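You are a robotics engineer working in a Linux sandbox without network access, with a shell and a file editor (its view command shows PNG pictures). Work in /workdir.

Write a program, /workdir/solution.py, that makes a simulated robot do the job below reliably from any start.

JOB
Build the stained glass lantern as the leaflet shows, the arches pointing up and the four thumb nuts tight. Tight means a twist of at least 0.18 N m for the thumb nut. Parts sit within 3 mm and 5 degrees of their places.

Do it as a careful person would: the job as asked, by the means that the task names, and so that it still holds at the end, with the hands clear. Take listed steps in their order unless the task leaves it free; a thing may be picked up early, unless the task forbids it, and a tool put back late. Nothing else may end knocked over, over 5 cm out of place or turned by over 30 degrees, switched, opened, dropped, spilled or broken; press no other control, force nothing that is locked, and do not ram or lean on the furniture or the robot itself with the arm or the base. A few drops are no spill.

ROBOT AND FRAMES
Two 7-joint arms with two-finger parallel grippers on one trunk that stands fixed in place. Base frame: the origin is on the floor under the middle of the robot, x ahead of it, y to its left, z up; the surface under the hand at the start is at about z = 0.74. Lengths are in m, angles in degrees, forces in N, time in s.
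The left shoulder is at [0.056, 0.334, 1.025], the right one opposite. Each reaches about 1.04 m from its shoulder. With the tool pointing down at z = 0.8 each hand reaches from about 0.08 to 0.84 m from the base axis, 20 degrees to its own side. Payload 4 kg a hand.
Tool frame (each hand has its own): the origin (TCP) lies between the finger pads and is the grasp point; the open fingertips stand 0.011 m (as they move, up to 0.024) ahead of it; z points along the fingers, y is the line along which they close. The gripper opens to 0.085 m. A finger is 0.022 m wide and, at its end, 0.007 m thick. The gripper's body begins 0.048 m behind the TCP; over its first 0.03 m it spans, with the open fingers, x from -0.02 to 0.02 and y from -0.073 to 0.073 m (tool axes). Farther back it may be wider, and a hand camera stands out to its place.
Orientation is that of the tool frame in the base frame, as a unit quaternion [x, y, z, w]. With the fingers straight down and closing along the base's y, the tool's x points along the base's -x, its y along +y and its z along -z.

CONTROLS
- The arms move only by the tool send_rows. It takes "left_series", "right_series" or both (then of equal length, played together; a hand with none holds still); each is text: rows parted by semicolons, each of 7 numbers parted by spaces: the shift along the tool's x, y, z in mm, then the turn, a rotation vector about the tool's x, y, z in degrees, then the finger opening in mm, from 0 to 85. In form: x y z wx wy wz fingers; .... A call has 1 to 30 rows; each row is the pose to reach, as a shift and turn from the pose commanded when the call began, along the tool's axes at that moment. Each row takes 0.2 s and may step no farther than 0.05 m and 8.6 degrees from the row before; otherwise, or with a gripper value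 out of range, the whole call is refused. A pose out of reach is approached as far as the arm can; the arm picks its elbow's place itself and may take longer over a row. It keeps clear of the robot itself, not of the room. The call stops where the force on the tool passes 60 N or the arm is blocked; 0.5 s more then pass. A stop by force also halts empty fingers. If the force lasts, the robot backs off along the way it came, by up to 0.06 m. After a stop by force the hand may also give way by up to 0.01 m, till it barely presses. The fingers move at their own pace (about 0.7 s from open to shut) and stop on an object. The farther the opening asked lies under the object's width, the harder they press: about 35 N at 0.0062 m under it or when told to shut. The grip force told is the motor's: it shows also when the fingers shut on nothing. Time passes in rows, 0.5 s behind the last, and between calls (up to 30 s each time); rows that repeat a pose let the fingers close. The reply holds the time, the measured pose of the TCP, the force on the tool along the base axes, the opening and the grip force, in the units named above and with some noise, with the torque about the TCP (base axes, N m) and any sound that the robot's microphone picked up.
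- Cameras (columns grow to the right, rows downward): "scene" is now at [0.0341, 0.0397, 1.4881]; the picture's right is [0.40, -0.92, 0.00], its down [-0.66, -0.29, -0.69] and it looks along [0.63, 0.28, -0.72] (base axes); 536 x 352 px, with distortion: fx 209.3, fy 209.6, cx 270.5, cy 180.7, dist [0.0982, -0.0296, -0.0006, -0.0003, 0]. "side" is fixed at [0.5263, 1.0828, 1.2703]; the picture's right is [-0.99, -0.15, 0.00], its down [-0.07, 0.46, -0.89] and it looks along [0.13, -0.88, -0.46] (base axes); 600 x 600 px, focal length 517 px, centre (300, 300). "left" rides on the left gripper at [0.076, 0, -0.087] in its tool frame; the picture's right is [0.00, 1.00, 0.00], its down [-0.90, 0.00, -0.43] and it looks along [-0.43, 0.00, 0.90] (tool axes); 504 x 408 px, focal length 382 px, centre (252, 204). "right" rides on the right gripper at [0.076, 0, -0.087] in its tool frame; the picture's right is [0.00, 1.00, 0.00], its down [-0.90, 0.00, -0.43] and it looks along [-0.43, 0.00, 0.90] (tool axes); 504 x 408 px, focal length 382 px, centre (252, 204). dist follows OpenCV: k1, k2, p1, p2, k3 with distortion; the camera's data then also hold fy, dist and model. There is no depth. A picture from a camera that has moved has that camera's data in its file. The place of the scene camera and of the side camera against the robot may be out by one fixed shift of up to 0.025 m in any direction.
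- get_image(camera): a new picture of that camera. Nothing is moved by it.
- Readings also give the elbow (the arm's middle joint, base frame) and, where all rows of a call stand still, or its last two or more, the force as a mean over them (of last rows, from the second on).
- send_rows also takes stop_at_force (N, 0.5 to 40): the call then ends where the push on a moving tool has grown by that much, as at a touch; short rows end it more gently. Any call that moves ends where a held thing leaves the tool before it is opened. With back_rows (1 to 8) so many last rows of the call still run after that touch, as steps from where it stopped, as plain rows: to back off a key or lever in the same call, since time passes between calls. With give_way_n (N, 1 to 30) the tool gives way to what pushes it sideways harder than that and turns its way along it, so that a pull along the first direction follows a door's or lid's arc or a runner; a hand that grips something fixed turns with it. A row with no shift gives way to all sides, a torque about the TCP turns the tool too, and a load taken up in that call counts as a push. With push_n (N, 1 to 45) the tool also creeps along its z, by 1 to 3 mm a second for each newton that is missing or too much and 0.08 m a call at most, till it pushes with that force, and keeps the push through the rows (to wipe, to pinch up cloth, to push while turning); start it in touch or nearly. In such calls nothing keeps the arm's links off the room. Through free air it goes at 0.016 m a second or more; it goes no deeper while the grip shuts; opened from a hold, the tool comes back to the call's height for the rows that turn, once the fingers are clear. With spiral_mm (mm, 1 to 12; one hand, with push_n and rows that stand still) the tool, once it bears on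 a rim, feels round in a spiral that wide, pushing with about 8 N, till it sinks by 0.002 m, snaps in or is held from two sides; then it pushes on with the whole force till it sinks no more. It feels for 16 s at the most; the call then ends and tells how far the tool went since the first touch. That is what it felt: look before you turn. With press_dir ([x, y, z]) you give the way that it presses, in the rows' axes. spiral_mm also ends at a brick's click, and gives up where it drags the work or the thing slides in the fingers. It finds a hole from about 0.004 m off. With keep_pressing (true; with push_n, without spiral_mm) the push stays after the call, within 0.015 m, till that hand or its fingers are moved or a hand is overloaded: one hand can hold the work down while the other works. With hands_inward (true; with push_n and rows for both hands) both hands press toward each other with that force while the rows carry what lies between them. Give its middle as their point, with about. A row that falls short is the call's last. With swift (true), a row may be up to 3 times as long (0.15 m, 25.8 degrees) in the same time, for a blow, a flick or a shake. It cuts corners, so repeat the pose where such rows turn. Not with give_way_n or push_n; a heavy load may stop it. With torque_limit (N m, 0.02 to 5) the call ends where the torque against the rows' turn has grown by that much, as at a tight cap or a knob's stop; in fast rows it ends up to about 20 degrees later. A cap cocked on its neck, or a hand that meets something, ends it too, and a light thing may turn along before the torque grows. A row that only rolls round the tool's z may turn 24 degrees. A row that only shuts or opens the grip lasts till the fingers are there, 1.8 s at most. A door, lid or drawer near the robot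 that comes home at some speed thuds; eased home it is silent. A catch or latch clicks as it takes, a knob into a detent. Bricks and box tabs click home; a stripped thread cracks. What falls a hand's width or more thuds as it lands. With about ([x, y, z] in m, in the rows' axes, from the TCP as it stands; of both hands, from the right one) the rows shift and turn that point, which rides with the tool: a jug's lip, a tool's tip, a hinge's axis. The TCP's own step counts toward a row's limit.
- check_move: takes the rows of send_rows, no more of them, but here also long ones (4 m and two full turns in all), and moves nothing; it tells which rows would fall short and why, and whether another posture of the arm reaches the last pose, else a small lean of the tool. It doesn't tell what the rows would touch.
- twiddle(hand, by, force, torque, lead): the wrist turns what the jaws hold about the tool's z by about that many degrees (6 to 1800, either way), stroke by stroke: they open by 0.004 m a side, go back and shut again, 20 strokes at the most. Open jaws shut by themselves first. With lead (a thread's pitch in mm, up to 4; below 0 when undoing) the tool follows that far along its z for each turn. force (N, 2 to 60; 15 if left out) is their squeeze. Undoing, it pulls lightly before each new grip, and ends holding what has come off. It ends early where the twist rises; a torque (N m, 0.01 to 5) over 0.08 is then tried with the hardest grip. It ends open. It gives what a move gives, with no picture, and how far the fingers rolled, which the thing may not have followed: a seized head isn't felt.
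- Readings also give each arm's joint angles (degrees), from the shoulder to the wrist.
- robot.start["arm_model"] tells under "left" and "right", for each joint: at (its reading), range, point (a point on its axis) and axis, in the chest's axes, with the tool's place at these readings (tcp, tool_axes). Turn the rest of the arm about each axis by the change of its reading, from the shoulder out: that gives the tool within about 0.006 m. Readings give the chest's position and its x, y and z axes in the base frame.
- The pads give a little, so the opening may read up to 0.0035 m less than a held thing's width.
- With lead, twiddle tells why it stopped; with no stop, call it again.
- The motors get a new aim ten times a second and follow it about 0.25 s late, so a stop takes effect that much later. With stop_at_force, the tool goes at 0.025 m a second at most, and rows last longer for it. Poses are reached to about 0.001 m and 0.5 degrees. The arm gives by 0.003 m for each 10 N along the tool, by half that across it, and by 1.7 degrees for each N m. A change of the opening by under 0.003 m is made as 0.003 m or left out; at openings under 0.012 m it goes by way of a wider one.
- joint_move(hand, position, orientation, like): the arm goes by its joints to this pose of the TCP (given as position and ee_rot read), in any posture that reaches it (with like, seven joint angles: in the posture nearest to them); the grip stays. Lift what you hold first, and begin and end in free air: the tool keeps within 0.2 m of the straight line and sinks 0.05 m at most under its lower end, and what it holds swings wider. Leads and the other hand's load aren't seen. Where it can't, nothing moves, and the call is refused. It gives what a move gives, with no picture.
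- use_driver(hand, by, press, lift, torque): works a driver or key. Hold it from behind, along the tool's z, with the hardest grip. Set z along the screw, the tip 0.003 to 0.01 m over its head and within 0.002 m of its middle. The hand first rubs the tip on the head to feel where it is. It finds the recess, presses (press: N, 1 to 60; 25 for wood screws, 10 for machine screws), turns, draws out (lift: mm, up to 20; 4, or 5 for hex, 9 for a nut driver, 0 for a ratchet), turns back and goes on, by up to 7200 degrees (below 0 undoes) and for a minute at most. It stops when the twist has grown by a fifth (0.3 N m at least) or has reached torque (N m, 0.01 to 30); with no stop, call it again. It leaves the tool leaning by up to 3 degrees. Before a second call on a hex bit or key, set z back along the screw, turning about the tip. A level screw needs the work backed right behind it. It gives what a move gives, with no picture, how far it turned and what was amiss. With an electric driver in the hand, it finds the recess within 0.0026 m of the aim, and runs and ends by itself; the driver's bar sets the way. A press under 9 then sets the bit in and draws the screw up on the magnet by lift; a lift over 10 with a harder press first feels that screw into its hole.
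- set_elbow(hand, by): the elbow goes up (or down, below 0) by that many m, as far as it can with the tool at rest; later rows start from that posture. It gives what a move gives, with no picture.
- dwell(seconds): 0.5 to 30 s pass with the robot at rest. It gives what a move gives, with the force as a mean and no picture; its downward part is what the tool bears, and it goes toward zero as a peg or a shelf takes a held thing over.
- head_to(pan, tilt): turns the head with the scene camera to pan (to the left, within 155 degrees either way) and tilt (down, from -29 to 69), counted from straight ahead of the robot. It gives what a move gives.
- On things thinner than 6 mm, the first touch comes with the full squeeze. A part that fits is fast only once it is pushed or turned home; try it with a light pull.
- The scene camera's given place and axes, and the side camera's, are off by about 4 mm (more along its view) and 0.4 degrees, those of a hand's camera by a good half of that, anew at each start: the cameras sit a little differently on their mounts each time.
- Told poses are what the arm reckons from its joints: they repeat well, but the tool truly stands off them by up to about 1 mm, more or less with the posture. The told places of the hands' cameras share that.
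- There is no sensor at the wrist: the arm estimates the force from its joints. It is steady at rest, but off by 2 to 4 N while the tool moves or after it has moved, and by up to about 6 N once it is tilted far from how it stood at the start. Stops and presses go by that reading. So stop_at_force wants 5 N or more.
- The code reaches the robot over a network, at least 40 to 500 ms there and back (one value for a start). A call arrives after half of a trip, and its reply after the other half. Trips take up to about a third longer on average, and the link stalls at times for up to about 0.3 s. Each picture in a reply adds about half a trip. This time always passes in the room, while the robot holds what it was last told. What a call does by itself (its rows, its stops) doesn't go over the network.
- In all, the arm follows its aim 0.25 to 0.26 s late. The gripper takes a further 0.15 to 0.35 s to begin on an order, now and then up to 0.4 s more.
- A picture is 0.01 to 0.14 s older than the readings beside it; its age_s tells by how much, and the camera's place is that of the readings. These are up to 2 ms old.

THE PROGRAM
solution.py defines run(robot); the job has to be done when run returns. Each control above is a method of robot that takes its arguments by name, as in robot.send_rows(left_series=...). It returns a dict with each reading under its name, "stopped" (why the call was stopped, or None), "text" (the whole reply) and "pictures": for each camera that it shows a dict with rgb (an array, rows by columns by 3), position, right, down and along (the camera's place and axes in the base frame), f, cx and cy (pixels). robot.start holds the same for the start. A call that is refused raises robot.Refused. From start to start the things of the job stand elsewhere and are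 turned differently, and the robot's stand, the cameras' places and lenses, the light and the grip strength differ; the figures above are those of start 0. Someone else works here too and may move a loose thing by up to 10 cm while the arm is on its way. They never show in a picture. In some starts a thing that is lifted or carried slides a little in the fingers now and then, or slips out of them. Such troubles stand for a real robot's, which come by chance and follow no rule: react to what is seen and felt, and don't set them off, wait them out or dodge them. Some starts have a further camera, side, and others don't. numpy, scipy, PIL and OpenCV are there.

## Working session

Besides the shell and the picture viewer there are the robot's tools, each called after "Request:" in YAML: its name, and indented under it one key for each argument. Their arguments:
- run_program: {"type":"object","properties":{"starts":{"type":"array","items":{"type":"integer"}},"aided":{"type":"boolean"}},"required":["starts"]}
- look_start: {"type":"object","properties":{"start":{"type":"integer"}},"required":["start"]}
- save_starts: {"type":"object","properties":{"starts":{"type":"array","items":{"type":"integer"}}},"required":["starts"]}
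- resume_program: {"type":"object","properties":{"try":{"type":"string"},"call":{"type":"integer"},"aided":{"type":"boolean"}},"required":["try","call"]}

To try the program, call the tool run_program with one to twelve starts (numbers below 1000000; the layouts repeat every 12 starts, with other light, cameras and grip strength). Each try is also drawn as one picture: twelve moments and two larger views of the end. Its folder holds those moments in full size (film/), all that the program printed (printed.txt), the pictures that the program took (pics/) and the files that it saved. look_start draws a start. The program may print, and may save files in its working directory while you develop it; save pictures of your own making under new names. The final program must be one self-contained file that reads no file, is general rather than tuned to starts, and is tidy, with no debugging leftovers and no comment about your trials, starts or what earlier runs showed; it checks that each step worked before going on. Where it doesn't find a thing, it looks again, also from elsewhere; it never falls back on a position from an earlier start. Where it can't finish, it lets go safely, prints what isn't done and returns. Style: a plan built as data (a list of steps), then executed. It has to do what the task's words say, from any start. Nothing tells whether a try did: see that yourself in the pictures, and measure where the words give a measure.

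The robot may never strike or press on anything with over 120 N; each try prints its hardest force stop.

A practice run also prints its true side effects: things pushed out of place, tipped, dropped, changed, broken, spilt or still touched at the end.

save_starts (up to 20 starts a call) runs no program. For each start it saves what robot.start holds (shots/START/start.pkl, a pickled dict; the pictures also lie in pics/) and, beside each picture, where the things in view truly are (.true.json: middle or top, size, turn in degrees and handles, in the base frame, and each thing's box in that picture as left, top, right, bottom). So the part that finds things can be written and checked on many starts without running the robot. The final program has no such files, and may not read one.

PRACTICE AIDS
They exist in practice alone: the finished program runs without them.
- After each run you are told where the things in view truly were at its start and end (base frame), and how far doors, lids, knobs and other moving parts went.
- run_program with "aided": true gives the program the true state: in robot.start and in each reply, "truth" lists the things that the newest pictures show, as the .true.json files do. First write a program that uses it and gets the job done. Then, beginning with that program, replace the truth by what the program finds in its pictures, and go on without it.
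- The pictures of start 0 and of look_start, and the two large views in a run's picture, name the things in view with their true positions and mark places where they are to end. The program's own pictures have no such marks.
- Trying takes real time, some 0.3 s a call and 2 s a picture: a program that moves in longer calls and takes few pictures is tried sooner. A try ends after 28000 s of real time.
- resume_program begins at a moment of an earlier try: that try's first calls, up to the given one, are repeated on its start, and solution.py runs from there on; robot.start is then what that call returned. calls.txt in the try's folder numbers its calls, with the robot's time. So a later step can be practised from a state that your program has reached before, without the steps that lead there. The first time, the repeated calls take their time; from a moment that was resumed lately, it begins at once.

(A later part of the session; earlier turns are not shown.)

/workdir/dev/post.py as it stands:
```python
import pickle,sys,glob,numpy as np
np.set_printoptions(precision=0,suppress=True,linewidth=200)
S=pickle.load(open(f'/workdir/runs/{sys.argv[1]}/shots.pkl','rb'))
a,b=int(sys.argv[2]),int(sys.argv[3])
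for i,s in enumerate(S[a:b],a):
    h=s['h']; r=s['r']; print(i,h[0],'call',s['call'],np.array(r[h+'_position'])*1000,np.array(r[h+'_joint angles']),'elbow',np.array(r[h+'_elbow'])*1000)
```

Request:
run_program:
  starts: [72,73,74,75,76,77,78,79,80,81,82,83]

```text
start 72: the program ran to its end; ended at 204 s after 99 calls; force stops 0; side effects: none; picture: runs/021_start72/film.png
truly, at the start (base frame, m): lantern base middle [0.647, 0.197, 0.807], turned -2.0 degrees; corner post middle [0.44, 0.192, 0.801], turned -74.0 degrees; corner post middle [0.458, 0.128, 0.801], turned -74.0 degrees; corner post middle [0.504, 0.21, 0.801], turned -74.0 degrees; corner post middle [0.522, 0.146, 0.801], turned -74.0 degrees; candle middle [0.838, 0.111, 0.765], turned -135.0 degrees; blue pane middle [0.739, 0.372, 0.798], turned -89.0 degrees; red pane middle [0.635, 0.37, 0.798], turned -89.0 degrees; green pane middle [0.791, 0.372, 0.798], turned -89.0 degrees; yellow pane middle [0.687, 0.371, 0.798], turned -89.0 degrees; crown plate middle [0.516, 0.487, 0.749], turned 42.0 degrees; lantern roof middle [0.43, -0.003, 0.775], turned 76.0 degrees; thumb nut middle [0.617, -0.135, 0.754], turned -166.0 degrees; thumb nut middle [0.692, -0.001, 0.754], turned -74.0 degrees; thumb nut middle [0.565, -0.113, 0.754], turned 105.0 degrees; thumb nut middle [0.567, -0.192, 0.754], turned -144.0 degrees
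truly, at the end (base frame, m): lantern base middle [0.647, 0.197, 0.807], turned -2.0 degrees; corner post middle [0.44, 0.192, 0.801], turned -74.0 degrees; corner post middle [0.458, 0.128, 0.801], turned -74.0 degrees; corner post middle [0.504, 0.21, 0.801], turned -74.0 degrees; corner post middle [0.522, 0.146, 0.801], turned -74.0 degrees; candle middle [0.594, 0.04, 0.765], turned -99.0 degrees; blue pane middle [0.739, 0.372, 0.798], turned -89.0 degrees; red pane middle [0.635, 0.37, 0.798], turned -89.0 degrees; green pane middle [0.791, 0.372, 0.798], turned -89.0 degrees; yellow pane middle [0.687, 0.371, 0.798], turned -89.0 degrees; crown plate middle [0.516, 0.487, 0.749], turned 42.0 degrees; lantern roof middle [0.43, -0.003, 0.775], turned 76.0 degrees; thumb nut middle [0.617, -0.135, 0.754], turned -166.0 degrees; thumb nut middle [0.692, -0.001, 0.754], turned -74.0 degrees; thumb nut middle [0.565, -0.113, 0.754], turned 105.0 degrees; thumb nut middle [0.567, -0.192, 0.754], turned -144.0 degrees
Trying to mount a candle: the left arm falls short.
Trying to mount a candle: the left arm falls short.
Trying to mount a candle: the left arm falls short.
Trying to mount a candle: the left arm falls short.
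Trying to mount a candle: the left arm falls short.
Trying to mount a candle: the left arm falls short.
Trying to mount a candle: the left arm falls short.
Trying to mount a candle: the left arm falls short.
Not done: mount a candle; mount a post; mount a post; mount a post; mount a post; mount a green pane; mount a yellow pane; mount a red pane; mount a blue pane; mount a crown plate; mount a thumb nut; mount a thumb nut; mount a thumb nut; mount a thumb nut; mount a roof.

start 73: the program ran to its end; ended at 220 s after 91 calls; force stops 0; side effects: none; picture: runs/021_start73/film.png
truly, at the start (base frame, m): lantern base middle [0.558, 0.102, 0.807], turned -53.0 degrees; corner post middle [0.519, -0.073, 0.801], turned -84.0 degrees; corner post middle [0.526, -0.139, 0.801], turned -84.0 degrees; corner post middle [0.585, -0.066, 0.801], turned -84.0 degrees; corner post middle [0.591, -0.132, 0.801], turned -84.0 degrees; candle middle [0.883, -0.065, 0.765], turned -90.0 degrees; blue pane middle [0.662, 0.268, 0.798], turned -91.0 degrees; red pane middle [0.558, 0.269, 0.798], turned -91.0 degrees; green pane middle [0.714, 0.267, 0.798], turned -91.0 degrees; yellow pane middle [0.61, 0.268, 0.798], turned -91.0 degrees; crown plate middle [0.586, 0.454, 0.749], turned -65.0 degrees; lantern roof middle [0.601, -0.238, 0.775], turned 71.0 degrees; thumb nut middle [0.702, -0.076, 0.754], turned -20.0 degrees; thumb nut middle [0.707, -0.248, 0.754], turned -116.0 degrees; thumb nut middle [0.698, 0.145, 0.754], turned -106.0 degrees; thumb nut middle [0.821, -0.09, 0.754], turned -29.0 degrees
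truly, at the end (base frame, m): lantern base middle [0.558, 0.102, 0.807], turned -53.0 degrees; corner post middle [0.519, -0.073, 0.801], turned -84.0 degrees; corner post middle [0.526, -0.139, 0.801], turned -84.0 degrees; corner post middle [0.585, -0.066, 0.801], turned -84.0 degrees; corner post middle [0.591, -0.132, 0.801], turned -84.0 degrees; candle middle [0.406, 0.017, 0.765], turned -17.0 degrees; blue pane middle [0.662, 0.268, 0.798], turned -91.0 degrees; red pane middle [0.558, 0.269, 0.798], turned -91.0 degrees; green pane middle [0.714, 0.267, 0.798], turned -91.0 degrees; yellow pane middle [0.61, 0.268, 0.798], turned -91.0 degrees; crown plate middle [0.586, 0.454, 0.749], turned -65.0 degrees; lantern roof middle [0.601, -0.238, 0.775], turned 71.0 degrees; thumb nut middle [0.702, -0.076, 0.754], turned -20.0 degrees; thumb nut middle [0.707, -0.248, 0.754], turned -116.0 degrees; thumb nut middle [0.698, 0.145, 0.754], turned -106.0 degrees; thumb nut middle [0.821, -0.09, 0.754], turned -29.0 degrees
Trying to mount a candle: the left arm falls short.
Trying to mount a candle: the left arm falls short.
Trying to mount a candle: the left arm falls short.
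Trying to mount a candle: the left arm falls short.
Trying to mount a candle: the left arm falls short.
Trying to mount a candle: the left arm falls short.
Trying to mount a candle: the left arm falls short.
Trying to mount a candle: the left arm falls short.
Not done: mount a candle; mount a post; mount a post; mount a post; mount a post; mount a green pane; mount a yellow pane; mount a red pane; mount a blue pane; mount a crown plate; mount a thumb nut; mount a thumb nut; mount a thumb nut; mount a thumb nut; mount a roof.

start 74: the program ran to its end; ended at 2302 s after 866 calls; force stops 0; side effects: none; picture: runs/021_start74/film.png
truly, at the start (base frame, m): lantern base middle [0.602, 0.211, 0.807], turned 10.0 degrees; corner post middle [0.54, 0.058, 0.801], turned -73.0 degrees; corner post middle [0.559, -0.005, 0.801], turned -73.0 degrees; corner post middle [0.603, 0.077, 0.801], turned -73.0 degrees; corner post middle [0.622, 0.014, 0.801], turned -73.0 degrees; candle middle [0.763, -0.012, 0.765], turned -76.0 degrees; blue pane middle [0.654, 0.367, 0.798], turned -91.0 degrees; red pane middle [0.55, 0.369, 0.798], turned -91.0 degrees; green pane middle [0.706, 0.366, 0.798], turned -91.0 degrees; yellow pane middle [0.602, 0.368, 0.798], turned -91.0 degrees; crown plate middle [0.612, 0.505, 0.749], turned 171.0 degrees; lantern roof middle [0.752, 0.189, 0.775], turned -179.0 degrees; thumb nut middle [0.742, 0.086, 0.754], turned 73.0 degrees; thumb nut middle [0.871, -0.04, 0.754], turned 23.0 degrees; thumb nut middle [0.488, 0.314, 0.754], turned -11.0 degrees; thumb nut middle [0.532, -0.181, 0.754], turned 180.0 degrees
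truly, at the end (base frame, m): lantern base middle [0.602, 0.212, 0.807], turned 10.0 degrees; corner post middle [0.565, 0.159, 0.808], turned -80.0 degrees; corner post middle [0.64, 0.265, 0.808], turned 9.0 degrees; corner post middle [0.656, 0.174, 0.808], turned -80.0 degrees; corner post middle [0.549, 0.25, 0.808], turned 10.0 degrees; candle middle [0.603, 0.212, 0.783], turned -50.0 degrees; blue pane middle [0.61, 0.166, 0.81], turned -170.0 degrees; red pane middle [0.648, 0.22, 0.81], turned 100.0 degrees; green pane middle [0.595, 0.257, 0.81], turned -171.0 degrees; yellow pane middle [0.558, 0.204, 0.81], turned 100.0 degrees; crown plate middle [0.602, 0.212, 0.872], turned 99.0 degrees; lantern roof middle [0.602, 0.212, 0.908], turned -169.0 degrees; thumb nut middle [0.64, 0.265, 0.883], turned 130.0 degrees; thumb nut middle [0.549, 0.25, 0.881], turned -147.0 degrees; thumb nut middle [0.564, 0.159, 0.883], turned -103.0 degrees; thumb nut middle [0.655, 0.174, 0.881], turned -161.0 degrees
Trying to mount a post: the post holder is not where it was.
Trying to mount a green pane: the left arm was stopped: stopped in row 5 (left hand): the held thing left the tool; the commanded pose is now the measured one.
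Trying to mount a crown plate: the crown plate is not seen in its seat.
Trying to mount a thumb nut: the thumb nut is not seen in its seat.
Trying to mount a thumb nut: the left arm was stopped: stopped in row 12 (left hand): the held thing left the tool; the commanded pose is now the measured one.
Trying to mount a thumb nut: the thumb nut is not where it was.
Trying to mount a thumb nut: the thumb nut is not seen in its seat.
Trying to mount a thumb nut: the left arm was stopped: stopped in row 6 (left hand): the held thing left the tool; the commanded pose is now the measured one.
The lantern is built.

start 75: the program ran to its end; ended at 1966 s after 738 calls; force stops 0; side effects: none; picture: runs/021_start75/film.png
truly, at the start (base frame, m): lantern base middle [0.601, 0.153, 0.807], turned -147.0 degrees; corner post middle [0.561, 0.0, 0.801], turned -104.0 degrees; corner post middle [0.545, -0.064, 0.801], turned -104.0 degrees; corner post middle [0.625, -0.015, 0.801], turned -104.0 degrees; corner post middle [0.609, -0.079, 0.801], turned -104.0 degrees; candle middle [0.914, -0.114, 0.765], turned -38.0 degrees; blue pane middle [0.703, 0.315, 0.798], turned -90.0 degrees; red pane middle [0.599, 0.315, 0.798], turned -90.0 degrees; green pane middle [0.755, 0.315, 0.798], turned -90.0 degrees; yellow pane middle [0.651, 0.315, 0.798], turned -90.0 degrees; crown plate middle [0.545, 0.503, 0.749], turned -20.0 degrees; lantern roof middle [0.805, 0.133, 0.775], turned -171.0 degrees; thumb nut middle [0.671, -0.16, 0.754], turned -98.0 degrees; thumb nut middle [0.763, -0.001, 0.754], turned 145.0 degrees; thumb nut middle [0.724, -0.21, 0.754], turned 94.0 degrees; thumb nut middle [0.596, -0.269, 0.754], turned 161.0 degrees
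truly, at the end (base frame, m): lantern base middle [0.601, 0.153, 0.807], turned -147.0 degrees; corner post middle [0.615, 0.216, 0.808], turned 33.0 degrees; corner post middle [0.538, 0.166, 0.808], turned -148.0 degrees; corner post middle [0.587, 0.088, 0.808], turned -147.0 degrees; corner post middle [0.665, 0.138, 0.808], turned -147.0 degrees; candle middle [0.601, 0.152, 0.783], turned -42.0 degrees; blue pane middle [0.576, 0.191, 0.81], turned 33.0 degrees; red pane middle [0.563, 0.127, 0.81], turned -57.0 degrees; green pane middle [0.626, 0.114, 0.81], turned 32.0 degrees; yellow pane middle [0.64, 0.176, 0.81], turned -58.0 degrees; crown plate middle [0.601, 0.152, 0.872], turned -57.0 degrees; lantern roof middle [0.601, 0.152, 0.908], turned -168.0 degrees; thumb nut middle [0.537, 0.166, 0.881], turned -111.0 degrees; thumb nut middle [0.615, 0.216, 0.881], turned 149.0 degrees; thumb nut middle [0.665, 0.138, 0.881], turned 127.0 degrees; thumb nut middle [0.587, 0.089, 0.881], turned -180.0 degrees
Trying to mount a candle: the candle has slid too far in the fingers.
Trying to mount a post: the post holder is not where it was.
Trying to mount a post: the left arm was stopped: stopped in row 6 (left hand): the held thing left the tool; the commanded pose is now the measured one.
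Trying to mount a crown plate: the crown plate is not seen in its seat.
Trying to mount a thumb nut: the thumb nut is not where it was.
The lantern is built.

start 76: the program ran to its end; ended at 1763 s after 635 calls; force stops 0; side effects: none; picture: runs/021_start76/film.png
truly, at the start (base frame, m): lantern base middle [0.512, 0.059, 0.807], turned -77.0 degrees; corner post middle [0.636, -0.045, 0.801], turned -91.0 degrees; corner post middle [0.635, -0.111, 0.801], turned -91.0 degrees; corner post middle [0.702, -0.046, 0.801], turned -91.0 degrees; corner post middle [0.701, -0.112, 0.801], turned -91.0 degrees; candle middle [0.528, -0.124, 0.765], turned -164.0 degrees; blue pane middle [0.622, 0.251, 0.798], turned -68.0 degrees; red pane middle [0.526, 0.212, 0.798], turned -68.0 degrees; green pane middle [0.67, 0.271, 0.798], turned -68.0 degrees; yellow pane middle [0.574, 0.232, 0.798], turned -68.0 degrees; crown plate middle [0.794, 0.312, 0.749], turned -82.0 degrees; lantern roof middle [0.804, -0.034, 0.775], turned 109.0 degrees; thumb nut middle [0.493, -0.236, 0.754], turned 108.0 degrees; thumb nut middle [0.665, -0.179, 0.754], turned 149.0 degrees; thumb nut middle [0.63, 0.125, 0.754], turned -108.0 degrees; thumb nut middle [0.593, -0.29, 0.754], turned -15.0 degrees
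truly, at the end (base frame, m): lantern base middle [0.512, 0.059, 0.807], turned -77.0 degrees; corner post middle [0.457, 0.094, 0.808], turned -77.0 degrees; corner post middle [0.477, 0.004, 0.808], turned -167.0 degrees; corner post middle [0.567, 0.025, 0.808], turned -77.0 degrees; corner post middle [0.547, 0.114, 0.808], turned -77.0 degrees; candle middle [0.512, 0.059, 0.783], turned 157.0 degrees; blue pane middle [0.468, 0.048, 0.81], turned -77.0 degrees; red pane middle [0.522, 0.015, 0.81], turned 13.0 degrees; green pane middle [0.557, 0.069, 0.81], turned -77.0 degrees; yellow pane middle [0.502, 0.104, 0.81], turned 13.0 degrees; crown plate middle [0.512, 0.058, 0.872], turned -77.0 degrees; lantern roof middle [0.512, 0.059, 0.908], turned 136.0 degrees; thumb nut middle [0.478, 0.004, 0.881], turned 134.0 degrees; thumb nut middle [0.567, 0.025, 0.881], turned 149.0 degrees; thumb nut middle [0.457, 0.094, 0.881], turned -167.0 degrees; thumb nut middle [0.547, 0.114, 0.881], turned 28.0 degrees
Trying to mount a candle: the candle is not where it was.
Trying to mount a post: the left arm was stopped: stopped in row 12 (left hand): the held thing left the tool; the commanded pose is now the measured one.
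The lantern is built.

start 77: the program ran to its end; ended at 615 s after 306 calls; force stops 0; side effects: none; picture: runs/021_start77/film.png
truly, at the start (base frame, m): lantern base middle [0.728, 0.154, 0.807], turned 5.0 degrees; corner post middle [0.636, 0.019, 0.801], turned -81.0 degrees; corner post middle [0.646, -0.046, 0.801], turned -81.0 degrees; corner post middle [0.701, 0.029, 0.801], turned -81.0 degrees; corner post middle [0.711, -0.036, 0.801], turned -81.0 degrees; candle middle [0.561, 0.084, 0.765], turned 58.0 degrees; blue pane middle [0.718, 0.317, 0.798], turned -97.0 degrees; red pane middle [0.615, 0.329, 0.798], turned -97.0 degrees; green pane middle [0.77, 0.311, 0.798], turned -97.0 degrees; yellow pane middle [0.666, 0.323, 0.798], turned -97.0 degrees; crown plate middle [0.806, 0.481, 0.749], turned -107.0 degrees; lantern roof middle [0.881, -0.035, 0.775], turned -163.0 degrees; thumb nut middle [0.444, -0.052, 0.754], turned 3.0 degrees; thumb nut middle [0.377, -0.051, 0.754], turned -56.0 degrees; thumb nut middle [0.525, -0.144, 0.754], turned 66.0 degrees; thumb nut middle [0.453, 0.063, 0.754], turned -128.0 degrees
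truly, at the end (base frame, m): lantern base middle [0.659, 0.171, 0.807], turned 7.0 degrees; corner post middle [0.62, 0.121, 0.808], turned -83.0 degrees; corner post middle [0.711, 0.132, 0.808], turned -83.0 degrees; corner post middle [0.7, 0.223, 0.808], turned -83.0 degrees; corner post middle [0.608, 0.212, 0.808], turned -85.0 degrees; candle middle [0.66, 0.172, 0.783], turned 87.0 degrees; blue pane middle [0.718, 0.316, 0.798], turned -97.0 degrees; red pane middle [0.615, 0.329, 0.798], turned -97.0 degrees; green pane middle [0.77, 0.309, 0.798], turned 83.0 degrees; yellow pane middle [0.666, 0.322, 0.798], turned -97.0 degrees; crown plate middle [0.806, 0.481, 0.749], turned -107.0 degrees; lantern roof middle [0.881, -0.035, 0.775], turned -163.0 degrees; thumb nut middle [0.444, -0.052, 0.754], turned 3.0 degrees; thumb nut middle [0.377, -0.051, 0.754], turned -56.0 degrees; thumb nut middle [0.525, -0.144, 0.754], turned 66.0 degrees; thumb nut middle [0.453, 0.063, 0.754], turned -128.0 degrees
Trying to mount a green pane: the green pane does not go in.
Trying to mount a green pane: the green pane does not go in.
Trying to mount a green pane: the green pane does not go in.
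Trying to mount a green pane: the green pane does not go in.
Trying to mount a green pane: the green pane does not go in.
Trying to mount a green pane: the green pane does not go in.
Trying to mount a green pane: the green pane does not go in.
Trying to mount a green pane: the green pane does not go in.
Not done: mount a green pane; mount a yellow pane; mount a red pane; mount a blue pane; mount a crown plate; mount a thumb nut; mount a thumb nut; mount a thumb nut; mount a thumb nut; mount a roof.

start 78: the program ran to its end; ended at 2174 s after 746 calls; force stops 0; side effects: none; picture: runs/021_start78/film.png
truly, at the start (base frame, m): lantern base middle [0.658, 0.055, 0.807], turned 175.0 degrees; corner post middle [0.604, -0.07, 0.801], turned -92.0 degrees; corner post middle [0.602, -0.136, 0.801], turned -92.0 degrees; corner post middle [0.67, -0.072, 0.801], turned -92.0 degrees; corner post middle [0.668, -0.138, 0.801], turned -92.0 degrees; candle middle [0.812, -0.047, 0.765], turned -27.0 degrees; blue pane middle [0.664, 0.232, 0.798], turned -87.0 degrees; red pane middle [0.56, 0.227, 0.798], turned -87.0 degrees; green pane middle [0.716, 0.234, 0.798], turned -87.0 degrees; yellow pane middle [0.612, 0.229, 0.798], turned -87.0 degrees; crown plate middle [0.847, 0.398, 0.749], turned 179.0 degrees; lantern roof middle [0.859, -0.144, 0.775], turned 167.0 degrees; thumb nut middle [0.74, -0.221, 0.754], turned -23.0 degrees; thumb nut middle [0.51, -0.134, 0.754], turned 98.0 degrees; thumb nut middle [0.993, -0.201, 0.754], turned -20.0 degrees; thumb nut middle [0.759, -0.145, 0.754], turned 60.0 degrees
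truly, at the end (base frame, m): lantern base middle [0.626, 0.072, 0.807], turned 176.0 degrees; corner post middle [0.675, 0.114, 0.808], turned -94.0 degrees; corner post middle [0.583, 0.121, 0.808], turned -4.0 degrees; corner post middle [0.577, 0.029, 0.808], turned -94.0 degrees; corner post middle [0.669, 0.022, 0.808], turned -94.0 degrees; candle middle [0.627, 0.071, 0.783], turned -31.0 degrees; blue pane middle [0.63, 0.117, 0.81], turned -4.0 degrees; red pane middle [0.58, 0.075, 0.81], turned -94.0 degrees; green pane middle [0.623, 0.025, 0.81], turned -4.0 degrees; yellow pane middle [0.673, 0.068, 0.81], turned -94.0 degrees; crown plate middle [0.626, 0.072, 0.872], turned 176.0 degrees; lantern roof middle [0.626, 0.071, 0.908], turned -167.0 degrees; thumb nut middle [0.583, 0.12, 0.883], turned -2.0 degrees; thumb nut middle [0.675, 0.114, 0.881], turned 126.0 degrees; thumb nut middle [0.668, 0.022, 0.881], turned -83.0 degrees; thumb nut middle [0.577, 0.029, 0.882], turned -2.0 degrees
Trying to mount a post: the left arm was stopped: stopped in row 4 (left hand): the held thing left the tool; the commanded pose is now the measured one.
Trying to mount a thumb nut: the left arm was stopped: stopped in row 6 (left hand): the held thing left the tool; the commanded pose is now the measured one.
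Trying to mount a thumb nut: the right arm was stopped: stopped in row 6 (right hand): the held thing left the tool; the commanded pose is now the measured one.
Trying to mount a thumb nut: the left arm was stopped: stopped in row 5 (left hand): the held thing left the tool; the commanded pose is now the measured one.
The lantern is built.

start 79: the program ran to its end; ended at 1526 s after 588 calls; force stops 0; side effects: none; picture: runs/021_start79/film.png
truly, at the start (base frame, m): lantern base middle [0.675, 0.168, 0.807], turned -87.0 degrees; corner post middle [0.621, 0.025, 0.801], turned -107.0 degrees; corner post middle [0.602, -0.038, 0.801], turned -107.0 degrees; corner post middle [0.684, 0.006, 0.801], turned -107.0 degrees; corner post middle [0.665, -0.057, 0.801], turned -107.0 degrees; candle middle [0.774, -0.032, 0.765], turned 148.0 degrees; blue pane middle [0.683, 0.336, 0.798], turned -80.0 degrees; red pane middle [0.581, 0.318, 0.798], turned -80.0 degrees; green pane middle [0.734, 0.345, 0.798], turned -80.0 degrees; yellow pane middle [0.632, 0.327, 0.798], turned -80.0 degrees; crown plate middle [0.743, 0.524, 0.749], turned -131.0 degrees; lantern roof middle [0.826, 0.168, 0.775], turned -18.0 degrees; thumb nut middle [0.544, 0.214, 0.754], turned 13.0 degrees; thumb nut middle [0.572, -0.121, 0.754], turned -103.0 degrees; thumb nut middle [0.537, -0.059, 0.754], turned -64.0 degrees; thumb nut middle [0.457, 0.092, 0.754], turned -146.0 degrees
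truly, at the end (base frame, m): lantern base middle [0.66, 0.175, 0.807], turned -86.0 degrees; corner post middle [0.612, 0.219, 0.808], turned -86.0 degrees; corner post middle [0.618, 0.127, 0.808], turned -86.0 degrees; corner post middle [0.71, 0.132, 0.808], turned -87.0 degrees; corner post middle [0.704, 0.224, 0.808], turned -86.0 degrees; candle middle [0.662, 0.175, 0.783], turned -135.0 degrees; blue pane middle [0.616, 0.173, 0.81], turned -86.0 degrees; red pane middle [0.664, 0.13, 0.81], turned 4.0 degrees; green pane middle [0.708, 0.178, 0.81], turned -86.0 degrees; yellow pane middle [0.658, 0.222, 0.81], turned 4.0 degrees; crown plate middle [0.661, 0.175, 0.872], turned -176.0 degrees; lantern roof middle [0.66, 0.176, 0.908], turned -14.0 degrees; thumb nut middle [0.704, 0.224, 0.881], turned 65.0 degrees; thumb nut middle [0.71, 0.132, 0.881], turned -84.0 degrees; thumb nut middle [0.618, 0.127, 0.881], turned -51.0 degrees; thumb nut middle [0.612, 0.218, 0.881], turned 122.0 degrees
The lantern is built.

start 80: the program ran to its end; ended at 1807 s after 611 calls; force stops 0; side effects: none; picture: runs/021_start80/film.png
truly, at the start (base frame, m): lantern base middle [0.652, 0.003, 0.807], turned 164.0 degrees; corner post middle [0.613, -0.126, 0.801], turned -88.0 degrees; corner post middle [0.615, -0.192, 0.801], turned -88.0 degrees; corner post middle [0.679, -0.124, 0.801], turned -88.0 degrees; corner post middle [0.681, -0.19, 0.801], turned -88.0 degrees; candle middle [0.745, -0.14, 0.765], turned 20.0 degrees; blue pane middle [0.718, 0.158, 0.798], turned -88.0 degrees; red pane middle [0.614, 0.154, 0.798], turned -88.0 degrees; green pane middle [0.77, 0.16, 0.798], turned -88.0 degrees; yellow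 pane middle [0.666, 0.156, 0.798], turned -88.0 degrees; crown plate middle [0.739, 0.341, 0.749], turned -86.0 degrees; lantern roof middle [0.719, -0.34, 0.775], turned -172.0 degrees; thumb nut middle [0.489, 0.075, 0.754], turned -96.0 degrees; thumb nut middle [0.434, -0.228, 0.754], turned -64.0 degrees; thumb nut middle [0.906, -0.303, 0.754], turned 98.0 degrees; thumb nut middle [0.51, -0.187, 0.754], turned 126.0 degrees
truly, at the end (base frame, m): lantern base middle [0.592, 0.003, 0.807], turned 161.0 degrees; corner post middle [0.65, 0.031, 0.808], turned -110.0 degrees; corner post middle [0.563, 0.061, 0.808], turned -18.0 degrees; corner post middle [0.534, -0.027, 0.808], turned -18.0 degrees; corner post middle [0.621, -0.056, 0.808], turned -109.0 degrees; candle middle [0.592, 0.002, 0.783], turned 87.0 degrees; blue pane middle [0.607, 0.046, 0.81], turned -19.0 degrees; red pane middle [0.549, 0.017, 0.81], turned -109.0 degrees; green pane middle [0.577, -0.041, 0.81], turned -18.0 degrees; yellow pane middle [0.636, -0.012, 0.81], turned -108.0 degrees; crown plate middle [0.592, 0.002, 0.872], turned -109.0 degrees; lantern roof middle [0.593, 0.002, 0.908], turned -145.0 degrees; thumb nut middle [0.65, 0.031, 0.881], turned 117.0 degrees; thumb nut middle [0.563, 0.061, 0.881], turned -16.0 degrees; thumb nut middle [0.621, -0.056, 0.881], turned 129.0 degrees; thumb nut middle [0.534, -0.027, 0.881], turned 120.0 degrees
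Trying to bring the base within reach: the base did not follow the hand.
Trying to mount a candle: the candle is not where it was.
The lantern is built.

start 81: the program ran to its end; ended at 1739 s after 548 calls; force stops 0; side effects: none; picture: runs/021_start81/film.png
truly, at the start (base frame, m): lantern base middle [0.596, 0.058, 0.807], turned -89.0 degrees; corner post middle [0.441, -0.079, 0.801], turned -94.0 degrees; corner post middle [0.437, -0.145, 0.801], turned -94.0 degrees; corner post middle [0.507, -0.083, 0.801], turned -94.0 degrees; corner post middle [0.502, -0.149, 0.801], turned -94.0 degrees; candle middle [0.727, -0.162, 0.765], turned 49.0 degrees; blue pane middle [0.702, 0.219, 0.798], turned -92.0 degrees; red pane middle [0.598, 0.224, 0.798], turned -92.0 degrees; green pane middle [0.754, 0.217, 0.798], turned -92.0 degrees; yellow pane middle [0.65, 0.221, 0.798], turned -92.0 degrees; crown plate middle [0.424, 0.259, 0.749], turned -114.0 degrees; lantern roof middle [0.678, -0.286, 0.775], turned -49.0 degrees; thumb nut middle [0.811, -0.088, 0.754], turned 167.0 degrees; thumb nut middle [0.487, -0.22, 0.754], turned -119.0 degrees; thumb nut middle [0.669, -0.068, 0.754], turned 134.0 degrees; thumb nut middle [0.649, -0.129, 0.754], turned -122.0 degrees
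truly, at the end (base frame, m): lantern base middle [0.596, 0.058, 0.807], turned -89.0 degrees; corner post middle [0.55, 0.103, 0.808], turned -89.0 degrees; corner post middle [0.551, 0.011, 0.808], turned -89.0 degrees; corner post middle [0.643, 0.012, 0.808], turned -89.0 degrees; corner post middle [0.642, 0.105, 0.808], turned -90.0 degrees; candle middle [0.597, 0.058, 0.783], turned 125.0 degrees; blue pane middle [0.551, 0.057, 0.81], turned -89.0 degrees; red pane middle [0.597, 0.011, 0.81], turned 1.0 degrees; green pane middle [0.642, 0.059, 0.81], turned -89.0 degrees; yellow pane middle [0.596, 0.104, 0.81], turned 1.0 degrees; crown plate middle [0.596, 0.058, 0.872], turned -89.0 degrees; lantern roof middle [0.596, 0.058, 0.908], turned -18.0 degrees; thumb nut middle [0.642, 0.104, 0.881], turned -92.0 degrees; thumb nut middle [0.55, 0.103, 0.881], turned -145.0 degrees; thumb nut middle [0.551, 0.011, 0.881], turned 169.0 degrees; thumb nut middle [0.643, 0.012, 0.881], turned -141.0 degrees
The lantern is built.

start 82: the program ran to its end; ended at 1675 s after 580 calls; force stops 0; side effects: none; picture: runs/021_start82/film.png
truly, at the start (base frame, m): lantern base middle [0.548, 0.075, 0.807], turned 93.0 degrees; corner post middle [0.516, -0.066, 0.801], turned -111.0 degrees; corner post middle [0.492, -0.128, 0.801], turned -111.0 degrees; corner post middle [0.577, -0.09, 0.801], turned -111.0 degrees; corner post middle [0.553, -0.152, 0.801], turned -111.0 degrees; candle middle [0.705, -0.071, 0.765], turned 178.0 degrees; blue pane middle [0.653, 0.215, 0.798], turned -90.0 degrees; red pane middle [0.549, 0.215, 0.798], turned -90.0 degrees; green pane middle [0.705, 0.215, 0.798], turned -90.0 degrees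; yellow pane middle [0.601, 0.215, 0.798], turned -90.0 degrees; crown plate middle [0.546, 0.413, 0.749], turned -156.0 degrees; lantern roof middle [0.821, 0.011, 0.775], turned -64.0 degrees; thumb nut middle [0.708, -0.244, 0.754], turned -61.0 degrees; thumb nut middle [0.58, -0.292, 0.754], turned 143.0 degrees; thumb nut middle [0.882, -0.123, 0.754], turned 153.0 degrees; thumb nut middle [0.694, 0.027, 0.754], turned 66.0 degrees
truly, at the end (base frame, m): lantern base middle [0.548, 0.075, 0.807], turned 93.0 degrees; corner post middle [0.596, 0.031, 0.808], turned -87.0 degrees; corner post middle [0.592, 0.123, 0.808], turned -87.0 degrees; corner post middle [0.5, 0.119, 0.808], turned -87.0 degrees; corner post middle [0.504, 0.027, 0.808], turned -87.0 degrees; candle middle [0.548, 0.075, 0.783], turned 166.0 degrees; blue pane middle [0.594, 0.077, 0.81], turned -87.0 degrees; red pane middle [0.545, 0.121, 0.81], turned 3.0 degrees; green pane middle [0.501, 0.073, 0.81], turned -87.0 degrees; yellow pane middle [0.549, 0.029, 0.81], turned 2.0 degrees; crown plate middle [0.547, 0.075, 0.872], turned -178.0 degrees; lantern roof middle [0.547, 0.075, 0.908], turned -62.0 degrees; thumb nut middle [0.499, 0.119, 0.881], turned -80.0 degrees; thumb nut middle [0.591, 0.123, 0.881], turned -178.0 degrees; thumb nut middle [0.503, 0.027, 0.881], turned 177.0 degrees; thumb nut middle [0.595, 0.031, 0.881], turned 66.0 degrees
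The lantern is built.

start 83: the program ran to its end; ended at 1635 s after 620 calls; force stops 0; side effects: none; picture: runs/021_start83/film.png
truly, at the start (base frame, m): lantern base middle [0.652, 0.144, 0.807], turned -75.0 degrees; corner post middle [0.564, -0.017, 0.801], turned -94.0 degrees; corner post middle [0.56, -0.082, 0.801], turned -94.0 degrees; corner post middle [0.63, -0.021, 0.801], turned -94.0 degrees; corner post middle [0.626, -0.087, 0.801], turned -94.0 degrees; candle middle [0.526, -0.164, 0.765], turned -106.0 degrees; blue pane middle [0.666, 0.325, 0.798], turned -86.0 degrees; red pane middle [0.562, 0.317, 0.798], turned -86.0 degrees; green pane middle [0.717, 0.328, 0.798], turned -86.0 degrees; yellow pane middle [0.614, 0.321, 0.798], turned -86.0 degrees; crown plate middle [0.503, 0.483, 0.749], turned -3.0 degrees; lantern roof middle [0.805, 0.019, 0.775], turned 160.0 degrees; thumb nut middle [0.905, -0.057, 0.754], turned 24.0 degrees; thumb nut middle [0.498, 0.1, 0.754], turned 31.0 degrees; thumb nut middle [0.659, -0.151, 0.754], turned 108.0 degrees; thumb nut middle [0.741, -0.148, 0.754], turned 15.0 degrees
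truly, at the end (base frame, m): lantern base middle [0.652, 0.144, 0.807], turned -75.0 degrees; corner post middle [0.596, 0.177, 0.808], turned -75.0 degrees; corner post middle [0.62, 0.088, 0.808], turned -75.0 degrees; corner post middle [0.708, 0.111, 0.808], turned -75.0 degrees; corner post middle [0.685, 0.2, 0.808], turned -75.0 degrees; candle middle [0.653, 0.143, 0.783], turned -122.0 degrees; blue pane middle [0.608, 0.133, 0.81], turned -75.0 degrees; red pane middle [0.664, 0.1, 0.81], turned 15.0 degrees; green pane middle [0.697, 0.155, 0.81], turned -75.0 degrees; yellow pane middle [0.64, 0.189, 0.81], turned 15.0 degrees; crown plate middle [0.652, 0.144, 0.872], turned -75.0 degrees; lantern roof middle [0.652, 0.144, 0.908], turned 175.0 degrees; thumb nut middle [0.685, 0.2, 0.881], turned 150.0 degrees; thumb nut middle [0.596, 0.177, 0.881], turned 35.0 degrees; thumb nut middle [0.62, 0.088, 0.881], turned 112.0 degrees; thumb nut middle [0.709, 0.111, 0.881], turned 51.0 degrees
The lantern is built.
```

```bash
cd /workdir; grep -n -m1 -B12 -A8 "falls short" runs/021_start72/log.txt | cut -c1-220; python3 dev/post.py 021_start72 20 32; echo; grep -n -m1 -B10 -A4 "falls short" runs/021_start73/log.txt | cut -c1-220; python3 dev/post.py 021_start73 20 30
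```

```text
20-   face_front (np.True_, array([647.36, 198.67, 740.06,  -0.  ,   0.  ,  -1.77]))
21-* study_rack | call 30 v 17 t 61.5
22-   fit v17 pane rack 0.92 n 855 d [-2.36  0.81 -0.1   0.    0.   -0.06] at [712.82 372.62 739.9    0.     0.   -89.16]
23-   fit v17 pane rack 0.85 n 856 d [ 0.32  0.    0.46  0.    0.   -0.02] at [713.15 372.63 740.46   0.     0.   -89.18]
24-   name_panes [('red pane', array([635., 372.])), ('yellow pane', array([687., 372.])), ('blue pane', array([739., 373.])), ('green pane', array([791., 374.]))]
25-   tell_top_from_bottom ('red pane', 0)
26-   tell_top_from_bottom ('yellow pane', 0)
27-   tell_top_from_bottom ('blue pane', 0)
28-   tell_top_from_bottom ('green pane', 0)
29-* mount candle | call 37 v 20 t 84.8
30-* pick_up candle | call 37 v 20 t 84.8
31-   fit v20 candle 1.00 n 48 d [-4.01  1.23  0.14 -0.   -0.    0.  ] at [838.25 112.37 740.14  -0.    -0.    -0.  ]
32:!! TROUBLE in take : the left arm falls short | call 41 v 21
33-* free_hands | call 41 v 21 t 97.6
34-* mount candle | call 43 v 21 t 101.2
35-* pick_up candle | call 43 v 21 t 101.2
36-   fit v21 candle 1.00 n 48 d [ 0.08 -0.14 -0.    0.    0.   -0.  ] at [838.33 112.24 740.    -0.    -0.    -0.  ]
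37-   fit v22 candle 1.00 n 95 d [-0.35  0.14 -0.09  0.    0.   -0.  ] at [837.98 112.38 739.91   0.     0.    -0.  ]
38-!! TROUBLE in take : the left arm falls short | call 49 v 23
39-* free_hands | call 49 v 23 t 113.0
40-* mount candle | call 51 v 23 t 116.5
20 l call 40 [794. 123. 903.] [174. -70. 106.  48.  73.  74. -26.] elbow [ 452.  355. 1175.]
21 l call 45 [803. 146. 903.] [172. -78.  84.  39.  82.  84.  13.] elbow [ 468.  380. 1117.]
22 l call 47 [824. 126. 823.] [175. -84.  86.  34.  84.  77.  16.] elbow [ 478.  354. 1072.]
23 l call 53 [797. 128. 903.] [175. -76.  91.  42.  86.  83. -19.] elbow [ 466.  352. 1135.]
24 r call 59 [770.  47. 880.] [ 28.  54.  13.  65. -50.  31.  58.] elbow [ 364. -171. 1268.]
25 r call 61 [811.  78. 814.] [ 28.  67.  14.  51. -49.  32.  54.] elbow [ 403. -151. 1191.]
26 r call 67 [593.  26. 808.] [ 12.  50. -11.  93. -63.  28. 113.] elbow [ 378. -267. 1294.]
27 l call 75 [582.  68. 921.] [176. -68.  93.  68.  68.  96. -36.] elbow [ 446.  348. 1192.]
28 l call 80 [583.  67. 939.] [175. -64.  95.  66.  64.  95. -37.] elbow [ 436.  348. 1213.]
29 l call 85 [589.  66. 943.] [175. -67.  91.  65.  68.  97. -37.] elbow [ 443.  349. 1197.]
30 l call 90 [591.  66. 954.] [175. -66.  90.  64.  68.  98. -35.] elbow [ 441.  349. 1204.]
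31 l call 95 [594.  65. 948.] [175. -64.  95.  65.  65.  94. -33.] elbow [ 435.  349. 1214.]

22-   fit v17 pane rack 0.93 n 836 d [ 1.92 -1.28 -0.12  0.   -0.    0.05] at [636.24 266.91 739.88   0.    -0.    89.18]
23-   fit v17 pane rack 0.76 n 836 d [ 0.21  0.16  0.29  0.   -0.   -0.06] at [636.45 267.07 740.29   0.    -0.    89.12]
24-   name_panes [('green pane', array([714., 266.])), ('blue pane', array([662., 267.])), ('yellow pane', array([610., 267.])), ('red pane', array([558., 268.]))]
25-   tell_top_from_bottom ('green pane', 0)
26-   tell_top_from_bottom ('blue pane', 0)
27-   tell_top_from_bottom ('yellow pane', 0)
28-   tell_top_from_bottom ('red pane', 0)
29-* mount candle | call 38 v 20 t 96.6
30-* pick_up candle | call 38 v 20 t 96.6
31-   fit v20 candle 0.76 n 109 d [ 1.32 -4.92  0.44  0.   -0.    0.  ] at [884.53 -65.95 740.44   0.    -0.     0.  ]
32:!! TROUBLE in take : the left arm falls short | call 42 v 21
33-* free_hands | call 42 v 21 t 109.7
34-* mount candle | call 44 v 21 t 113.8
35-* pick_up candle | call 44 v 21 t 113.8
36-   fit v21 candle 0.80 n 106 d [-1.73  3.31  0.32 -0.   -0.    0.  ] at [882.81 -62.64 740.32   0.    -0.     0.  ]
20 l call 41 [801. -13. 879.] [175. -73. 107.  66.  90.  48. -37.] elbow [ 460.  349. 1154.]
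21 r call 47 [812. -84. 891.] [ 29.  56.  25.  57. -28.  42.  12.] elbow [ 368. -166. 1260.]
22 r call 49 [853. -72. 820.] [ 26.  67.  24.  45. -28.  42.   9.] elbow [ 410. -162. 1188.]
23 r call 55 [404.  13. 810.] [ 11.  40. -25. 116. -42.  15. 101.] elbow [ 325. -284. 1348.]
24 l call 63 [403.  33. 914.] [175. -56.  94.  98.  57.  82. -46.] elbow [ 407.  346. 1263.]
25 l call 68 [404.  28. 968.] [176. -52.  92.  92.  52.  87. -54.] elbow [ 387.  344. 1289.]
26 l call 71 [409.  27. 951.] [175. -54.  92.  94.  54.  85. -51.] elbow [ 397.  346. 1277.]
27 l call 76 [ 409.   25. 1000.] [175. -49.  92.  89.  49.  88. -62.] elbow [ 373.  344. 1306.]
28 l call 79 [412.  24. 966.] [175. -55.  88.  92.  56.  89. -65.] elbow [ 402.  347. 1269.]
29 l call 84 [409.  24. 997.] [175. -47.  95.  89.  47.  86. -79.] elbow [ 364.  342. 1316.]
```

```bash
cd /workdir && for s in 74 75 76 78 79 80 81 82 83; do echo "== $s grip $(grep -m1 '>> stroke' runs/021_start$s/log.txt | sed 's/.*grip \([0-9.]*\).*/\1/')"; awk '/\* mount thumb/{printf "\n  "} />> stroke/{ if ($3=="0.2") printf "%s", ($6=="stopped" ? "P" $9 " " : "."); else printf "%s", ($6=="stopped" ? "F" $9 " " : "f ") } /TROUBLE/{printf "!"}' runs/021_start$s/log.txt; echo; done
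```

```text
== 74 grip 21.6
!!!
  .P4 f P5 f P4 f P4 F3 !
  ..P5 f .P4 f .P4 F24 P12 f P25 f 
  !
  !
  ...P4 f P12 f P5 f P4 F4 !
  .......P4 f P15 F6 P3 F19 
  ...P3 F12 ..P4 f P11 f P10 f .P4 f P4 f P19 f P2 f 
  !
  .P4 f P4 f ...P4 f .P10 f ...P11 f P3 f .P8 F24 P4 F25 
== 75 grip 35.8
!!!!
  P8 f P9 f .P7 f P5 f .P4 f ......P8 f P10 F4 P3 F4 
  !
  ...........P9 F10 P3 F14 
  .........P15 f .P16 F15 P3 F3 
  ...P23 f ..P21 f .P10 f P23 f .P19 F8 P3 F7 
== 76 grip 25.7
!!
  ..........P5 f ..P4 f P3 f P8 f P4 f 
  P4 f P6 f P16 f ..P6 f P23 f P5 f ...P5 f .P11 f P15 f P4 f P4 F10 
  P5 f ...P2 f P4 f P8 f ....P11 F17 .P22 F7 P4 F9 
  P7 f ..P24 F23 .P4 f P25 f ...P22 f P15 F22 P4 F11 
== 78 grip 39.9
!
  !
  ......P9 f ..P4 f ..P17 F16 P3 F4 
  ..P5 f .....P4 f P5 f P4 f P25 f 
  P4 f ....P4 f .P5 f P7 f P5 f .P4 f P3 f P17 f P6 f 
  !
  !
  .P5 f .P25 f P5 f P6 f .P23 f ....P22 F10 P3 F10 
== 79 grip 41.9

  .P8 f .....P23 f .P9 f .P7 f P7 F22 P25 F16 
  ..P24 f ....P16 f ...P4 f P6 F9 P4 F7 
  ..P16 f P7 f ...P6 f .P14 f ..P25 F4 P3 F3 
  P8 f .P6 f .P4 f ..P6 f ..P15 f ..P15 F10 P3 F10 
== 80 grip 27.0
!!
  .P7 f ......P22 f P15 f ..P4 F12 P4 f P4 f 
  ....P10 f ......P23 F15 P3 f P3 F16 
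  ...........P11 f P3 f P5 f P12 f 
  ..P15 f ........P14 f P6 f P3 f P5 f 
== 81 grip 35.2

  ..........P14 f .P4 F18 P3 F6 
  .........P9 f .P6 f P15 F14 P3 F4 
  ...........P13 F11 P3 F9 
  ...P18 f P13 f ....P7 f .P8 f P25 F9 P3 F9 
== 82 grip 22.0

  ...P5 f P9 f P6 f ..P4 f P13 f P17 f ...P4 F18 P4 F8 
  P13 f .....P14 f ..P8 f .P25 f P4 f P5 f P4 f 
  ....P15 f P11 f P6 f .P20 f P12 f ..P20 f P8 f P4 F8 
  ..P15 f ..P19 f .....P15 f P6 f P3 f P3 f 
== 83 grip 25.5

  P10 f .P5 f .P10 f .P6 f ..P8 f ...P20 f P3 F16 P3 F16 
  P11 f ...P5 f ..P8 f .P5 f P6 F25 ..P4 f P2 f .P3 F6 P3 f P3 F3 
  ....P15 f P7 f ......P4 F5 P4 f P4 F7 
  .P13 f P12 f P5 f .P15 f .P4 f P15 f ....P20 F12 P3 F4 
```

```bash
cd /workdir && for s in 60 62 65 67; do echo == $s; grep -n "twiddle\|mount thumb" runs/016_start$s/log.txt | cut -c1-150 | head -36; done
```

```text
== 60
239:* mount thumb nut | call 301 v 100 t 555.7
251:   >> twiddle None 920.0 [0.5999, 0.152, 0.8976] t 647.8
252:   >> twiddle None 720.0 [0.5997, 0.1525, 0.8969] t 707.3
253:   >> twiddle the twist at the wrist rose to the torque asked for 513.0 [0.5997, 0.1523, 0.8962] t 762.1
256:* mount thumb nut | call 326 v 107 t 767.2
268:   >> twiddle None 890.0 [0.6919, 0.1497, 0.8964] t 861.6
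269:   >> twiddle None 900.0 [0.6921, 0.1494, 0.8951] t 933.5
270:   >> twiddle None 720.0 [0.6914, 0.1494, 0.8938] t 1006.9
271:   >> twiddle the twist at the wrist rose to the torque asked for 227.0 [0.6911, 0.1496, 0.8942] t 1057.0
274:* mount thumb nut | call 352 v 114 t 1061.2
294:   >> twiddle None 900.0 [0.6948, 0.2417, 0.8976] t 1182.5
295:   >> twiddle None 720.0 [0.6944, 0.2419, 0.8969] t 1241.7
296:   >> twiddle None 720.0 [0.6945, 0.2419, 0.896] t 1302.4
297:   >> twiddle None 428.0 [0.6944, 0.242, 0.8964] t 1365.8
298:   >> twiddle the twist at the wrist rose to the torque asked for 397.0 [0.6946, 0.2416, 0.8966] t 1438.1
301:* mount thumb nut | call 394 v 124 t 1442.2
321:   >> twiddle None 900.0 [0.6024, 0.2441, 0.8978] t 1562.6
322:   >> twiddle None 720.0 [0.6023, 0.2443, 0.8963] t 1622.1
323:   >> twiddle the twist at the wrist rose to the torque asked for 553.0 [0.6025, 0.2443, 0.8958] t 1684.9
== 62
235:* mount thumb nut | call 301 v 104 t 592.5
248:   >> twiddle None 950.0 [0.564, 0.1586, 0.8977] t 686.6
249:   >> twiddle None 890.0 [0.5645, 0.1583, 0.8958] t 758.4
250:   >> twiddle None 720.0 [0.5646, 0.1583, 0.8955] t 821.0
251:   >> twiddle None 550.0 [0.5641, 0.1587, 0.896] t 882.0
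252:   >> twiddle None 321.0 [0.5651, 0.1588, 0.8971] t 946.2
258:* mount thumb nut | call 347 v 120 t 991.5
264:   >> twiddle None 950.0 [0.5641, 0.1585, 0.8943] t 1089.2
265:   >> twiddle None 720.0 [0.5634, 0.1591, 0.8953] t 1151.8
266:   >> twiddle the twist at the wrist rose to the torque asked for 460.0 [0.5644, 0.1575, 0.8952] t 1225.9
269:* mount thumb nut | call 361 v 123 t 1230.1
283:   >> twiddle None 890.0 [0.655, 0.1741, 0.8985] t 1327.7
284:   >> twiddle None 900.0 [0.655, 0.1741, 0.8967] t 1399.6
285:   >> twiddle None 540.0 [0.6556, 0.1737, 0.8956] t 1459.5
286:   >> twiddle the twist at the wrist rose to the torque asked for 180.0 [0.6552, 0.1736, 0.896] t 1500.4
289:* mount thumb nut | call 391 v 132 t 1504.6
311:   >> twiddle None 920.0 [0.6405, 0.2643, 0.897] t 1630.9
312:   >> twiddle None 900.0 [0.6396, 0.2646, 0.8958] t 1703.3
313:   >> twiddle None 720.0 [0.6403, 0.2647, 0.8952] t 1766.1
314:   >> twiddle None 429.0 [0.6395, 0.2649, 0.896] t 1829.1
315:   >> twiddle None 718.0 [0.6396, 0.2651, 0.8968] t 1905.5
321:* mount thumb nut | call 454 v 152 t 1955.0
327:   >> twiddle the twist at the wrist rose to the torque asked for 212.0 [0.6406, 0.264, 0.8934] t 2019.1
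330:* mount thumb nut | call 466 v 155 t 2023.3
349:   >> twiddle None 930.0 [0.5484, 0.2496, 0.8971] t 2146.7
350:   >> twiddle None 900.0 [0.5484, 0.2501, 0.894] t 2219.5
351:   >> twiddle None 900.0 [0.5488, 0.2497, 0.8945] t 2299.2
352:   >> twiddle None 721.0 [0.5488, 0.2497, 0.8944] t 2371.4
353:   >> twiddle None 541.0 [0.5488, 0.2497, 0.8956] t 2436.1
359:* mount thumb nut | call 526 v 173 t 2491.5
365:   >> twiddle the twist at the wrist rose to the torque asked for 571.0 [0.5481, 0.2504, 0.894] t 2585.4
== 65
246:* mount thumb nut | call 327 v 114 t 620.3
258:   >> twiddle None 940.0 [0.6197, 0.1132, 0.8966] t 711.2
259:   >> twiddle None 710.0 [0.6188, 0.1135, 0.8951] t 770.6
260:   >> twiddle None 613.0 [0.6182, 0.1139, 0.8934] t 849.2
261:   >> twiddle the twist at the wrist rose to the torque asked for 2.0 [0.6192, 0.1139, 0.8937] t 870.7
264:* mount thumb nut | call 351 v 120 t 874.7
276:   >> twiddle None 880.0 [0.7093, 0.1285, 0.8976] t 967.1
277:   >> twiddle None 720.0 [0.7097, 0.1286, 0.8955] t 1026.3
278:   >> twiddle None 609.0 [0.7092, 0.1287, 0.8941] t 1091.9
279:   >> twiddle the twist at the wrist rose to the torque asked for 171.0 [0.7094, 0.1282, 0.8937] t 1147.3
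282:* mount thumb nut | call 375 v 126 t 1151.4
293:   >> twiddle None 910.0 [0.6951, 0.2191, 0.8977] t 1242.0
294:   >> twiddle None 900.0 [0.6944, 0.2189, 0.8956] t 1313.9
295:   >> twiddle None 433.0 [0.6947, 0.219, 0.8953] t 1379.4
296:   >> twiddle the twist at the wrist rose to the torque asked for 1.0 [0.6946, 0.2191, 0.8955] t 1400.5
299:* mount thumb nut | call 399 v 132 t 1404.6
314:   >> twiddle None 920.0 [0.6039, 0.2042, 0.8974] t 1502.6
315:   >> twiddle None 900.0 [0.6034, 0.2047, 0.8944] t 1575.1
316:   >> twiddle None 420.0 [0.6043, 0.2045, 0.8933] t 1635.6
317:   >> twiddle the grip shut on nothing 0.0 [0.5969, 0.2179, 0.8895] t 1653.4
325:* mount thumb nut | call 448 v 150 t 1703.1
336:* mount thumb nut | call 480 v 162 t 1780.9
348:* mount thumb nut | call 511 v 174 t 1855.2
359:* mount thumb nut | call 542 v 186 t 1929.7
370:* mount thumb nut | call 573 v 198 t 2004.9
381:* mount thumb nut | call 604 v 210 t 2080.7
392:* mount thumb nut | call 635 v 222 t 2155.7
== 67
237:* mount thumb nut | call 327 v 110 t 630.5
249:   >> twiddle None 910.0 [0.6135, 0.2158, 0.8986] t 721.0
250:   >> twiddle None 900.0 [0.6133, 0.2162, 0.8963] t 793.2
251:   >> twiddle None 420.0 [0.6133, 0.2156, 0.8956] t 868.1
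252:   >> twiddle the grip shut on nothing 0.0 [0.6092, 0.2253, 0.8918] t 885.8
260:* mount thumb nut | call 370 v 125 t 933.1
271:* mount thumb nut | call 401 v 137 t 1005.3
282:* mount thumb nut | call 432 v 149 t 1076.4
293:* mount thumb nut | call 463 v 161 t 1148.6
319:* mount thumb nut | call 494 v 173 t 1221.1
350:* mount thumb nut | call 525 v 185 t 1292.6
380:* mount thumb nut | call 556 v 197 t 1364.7
```

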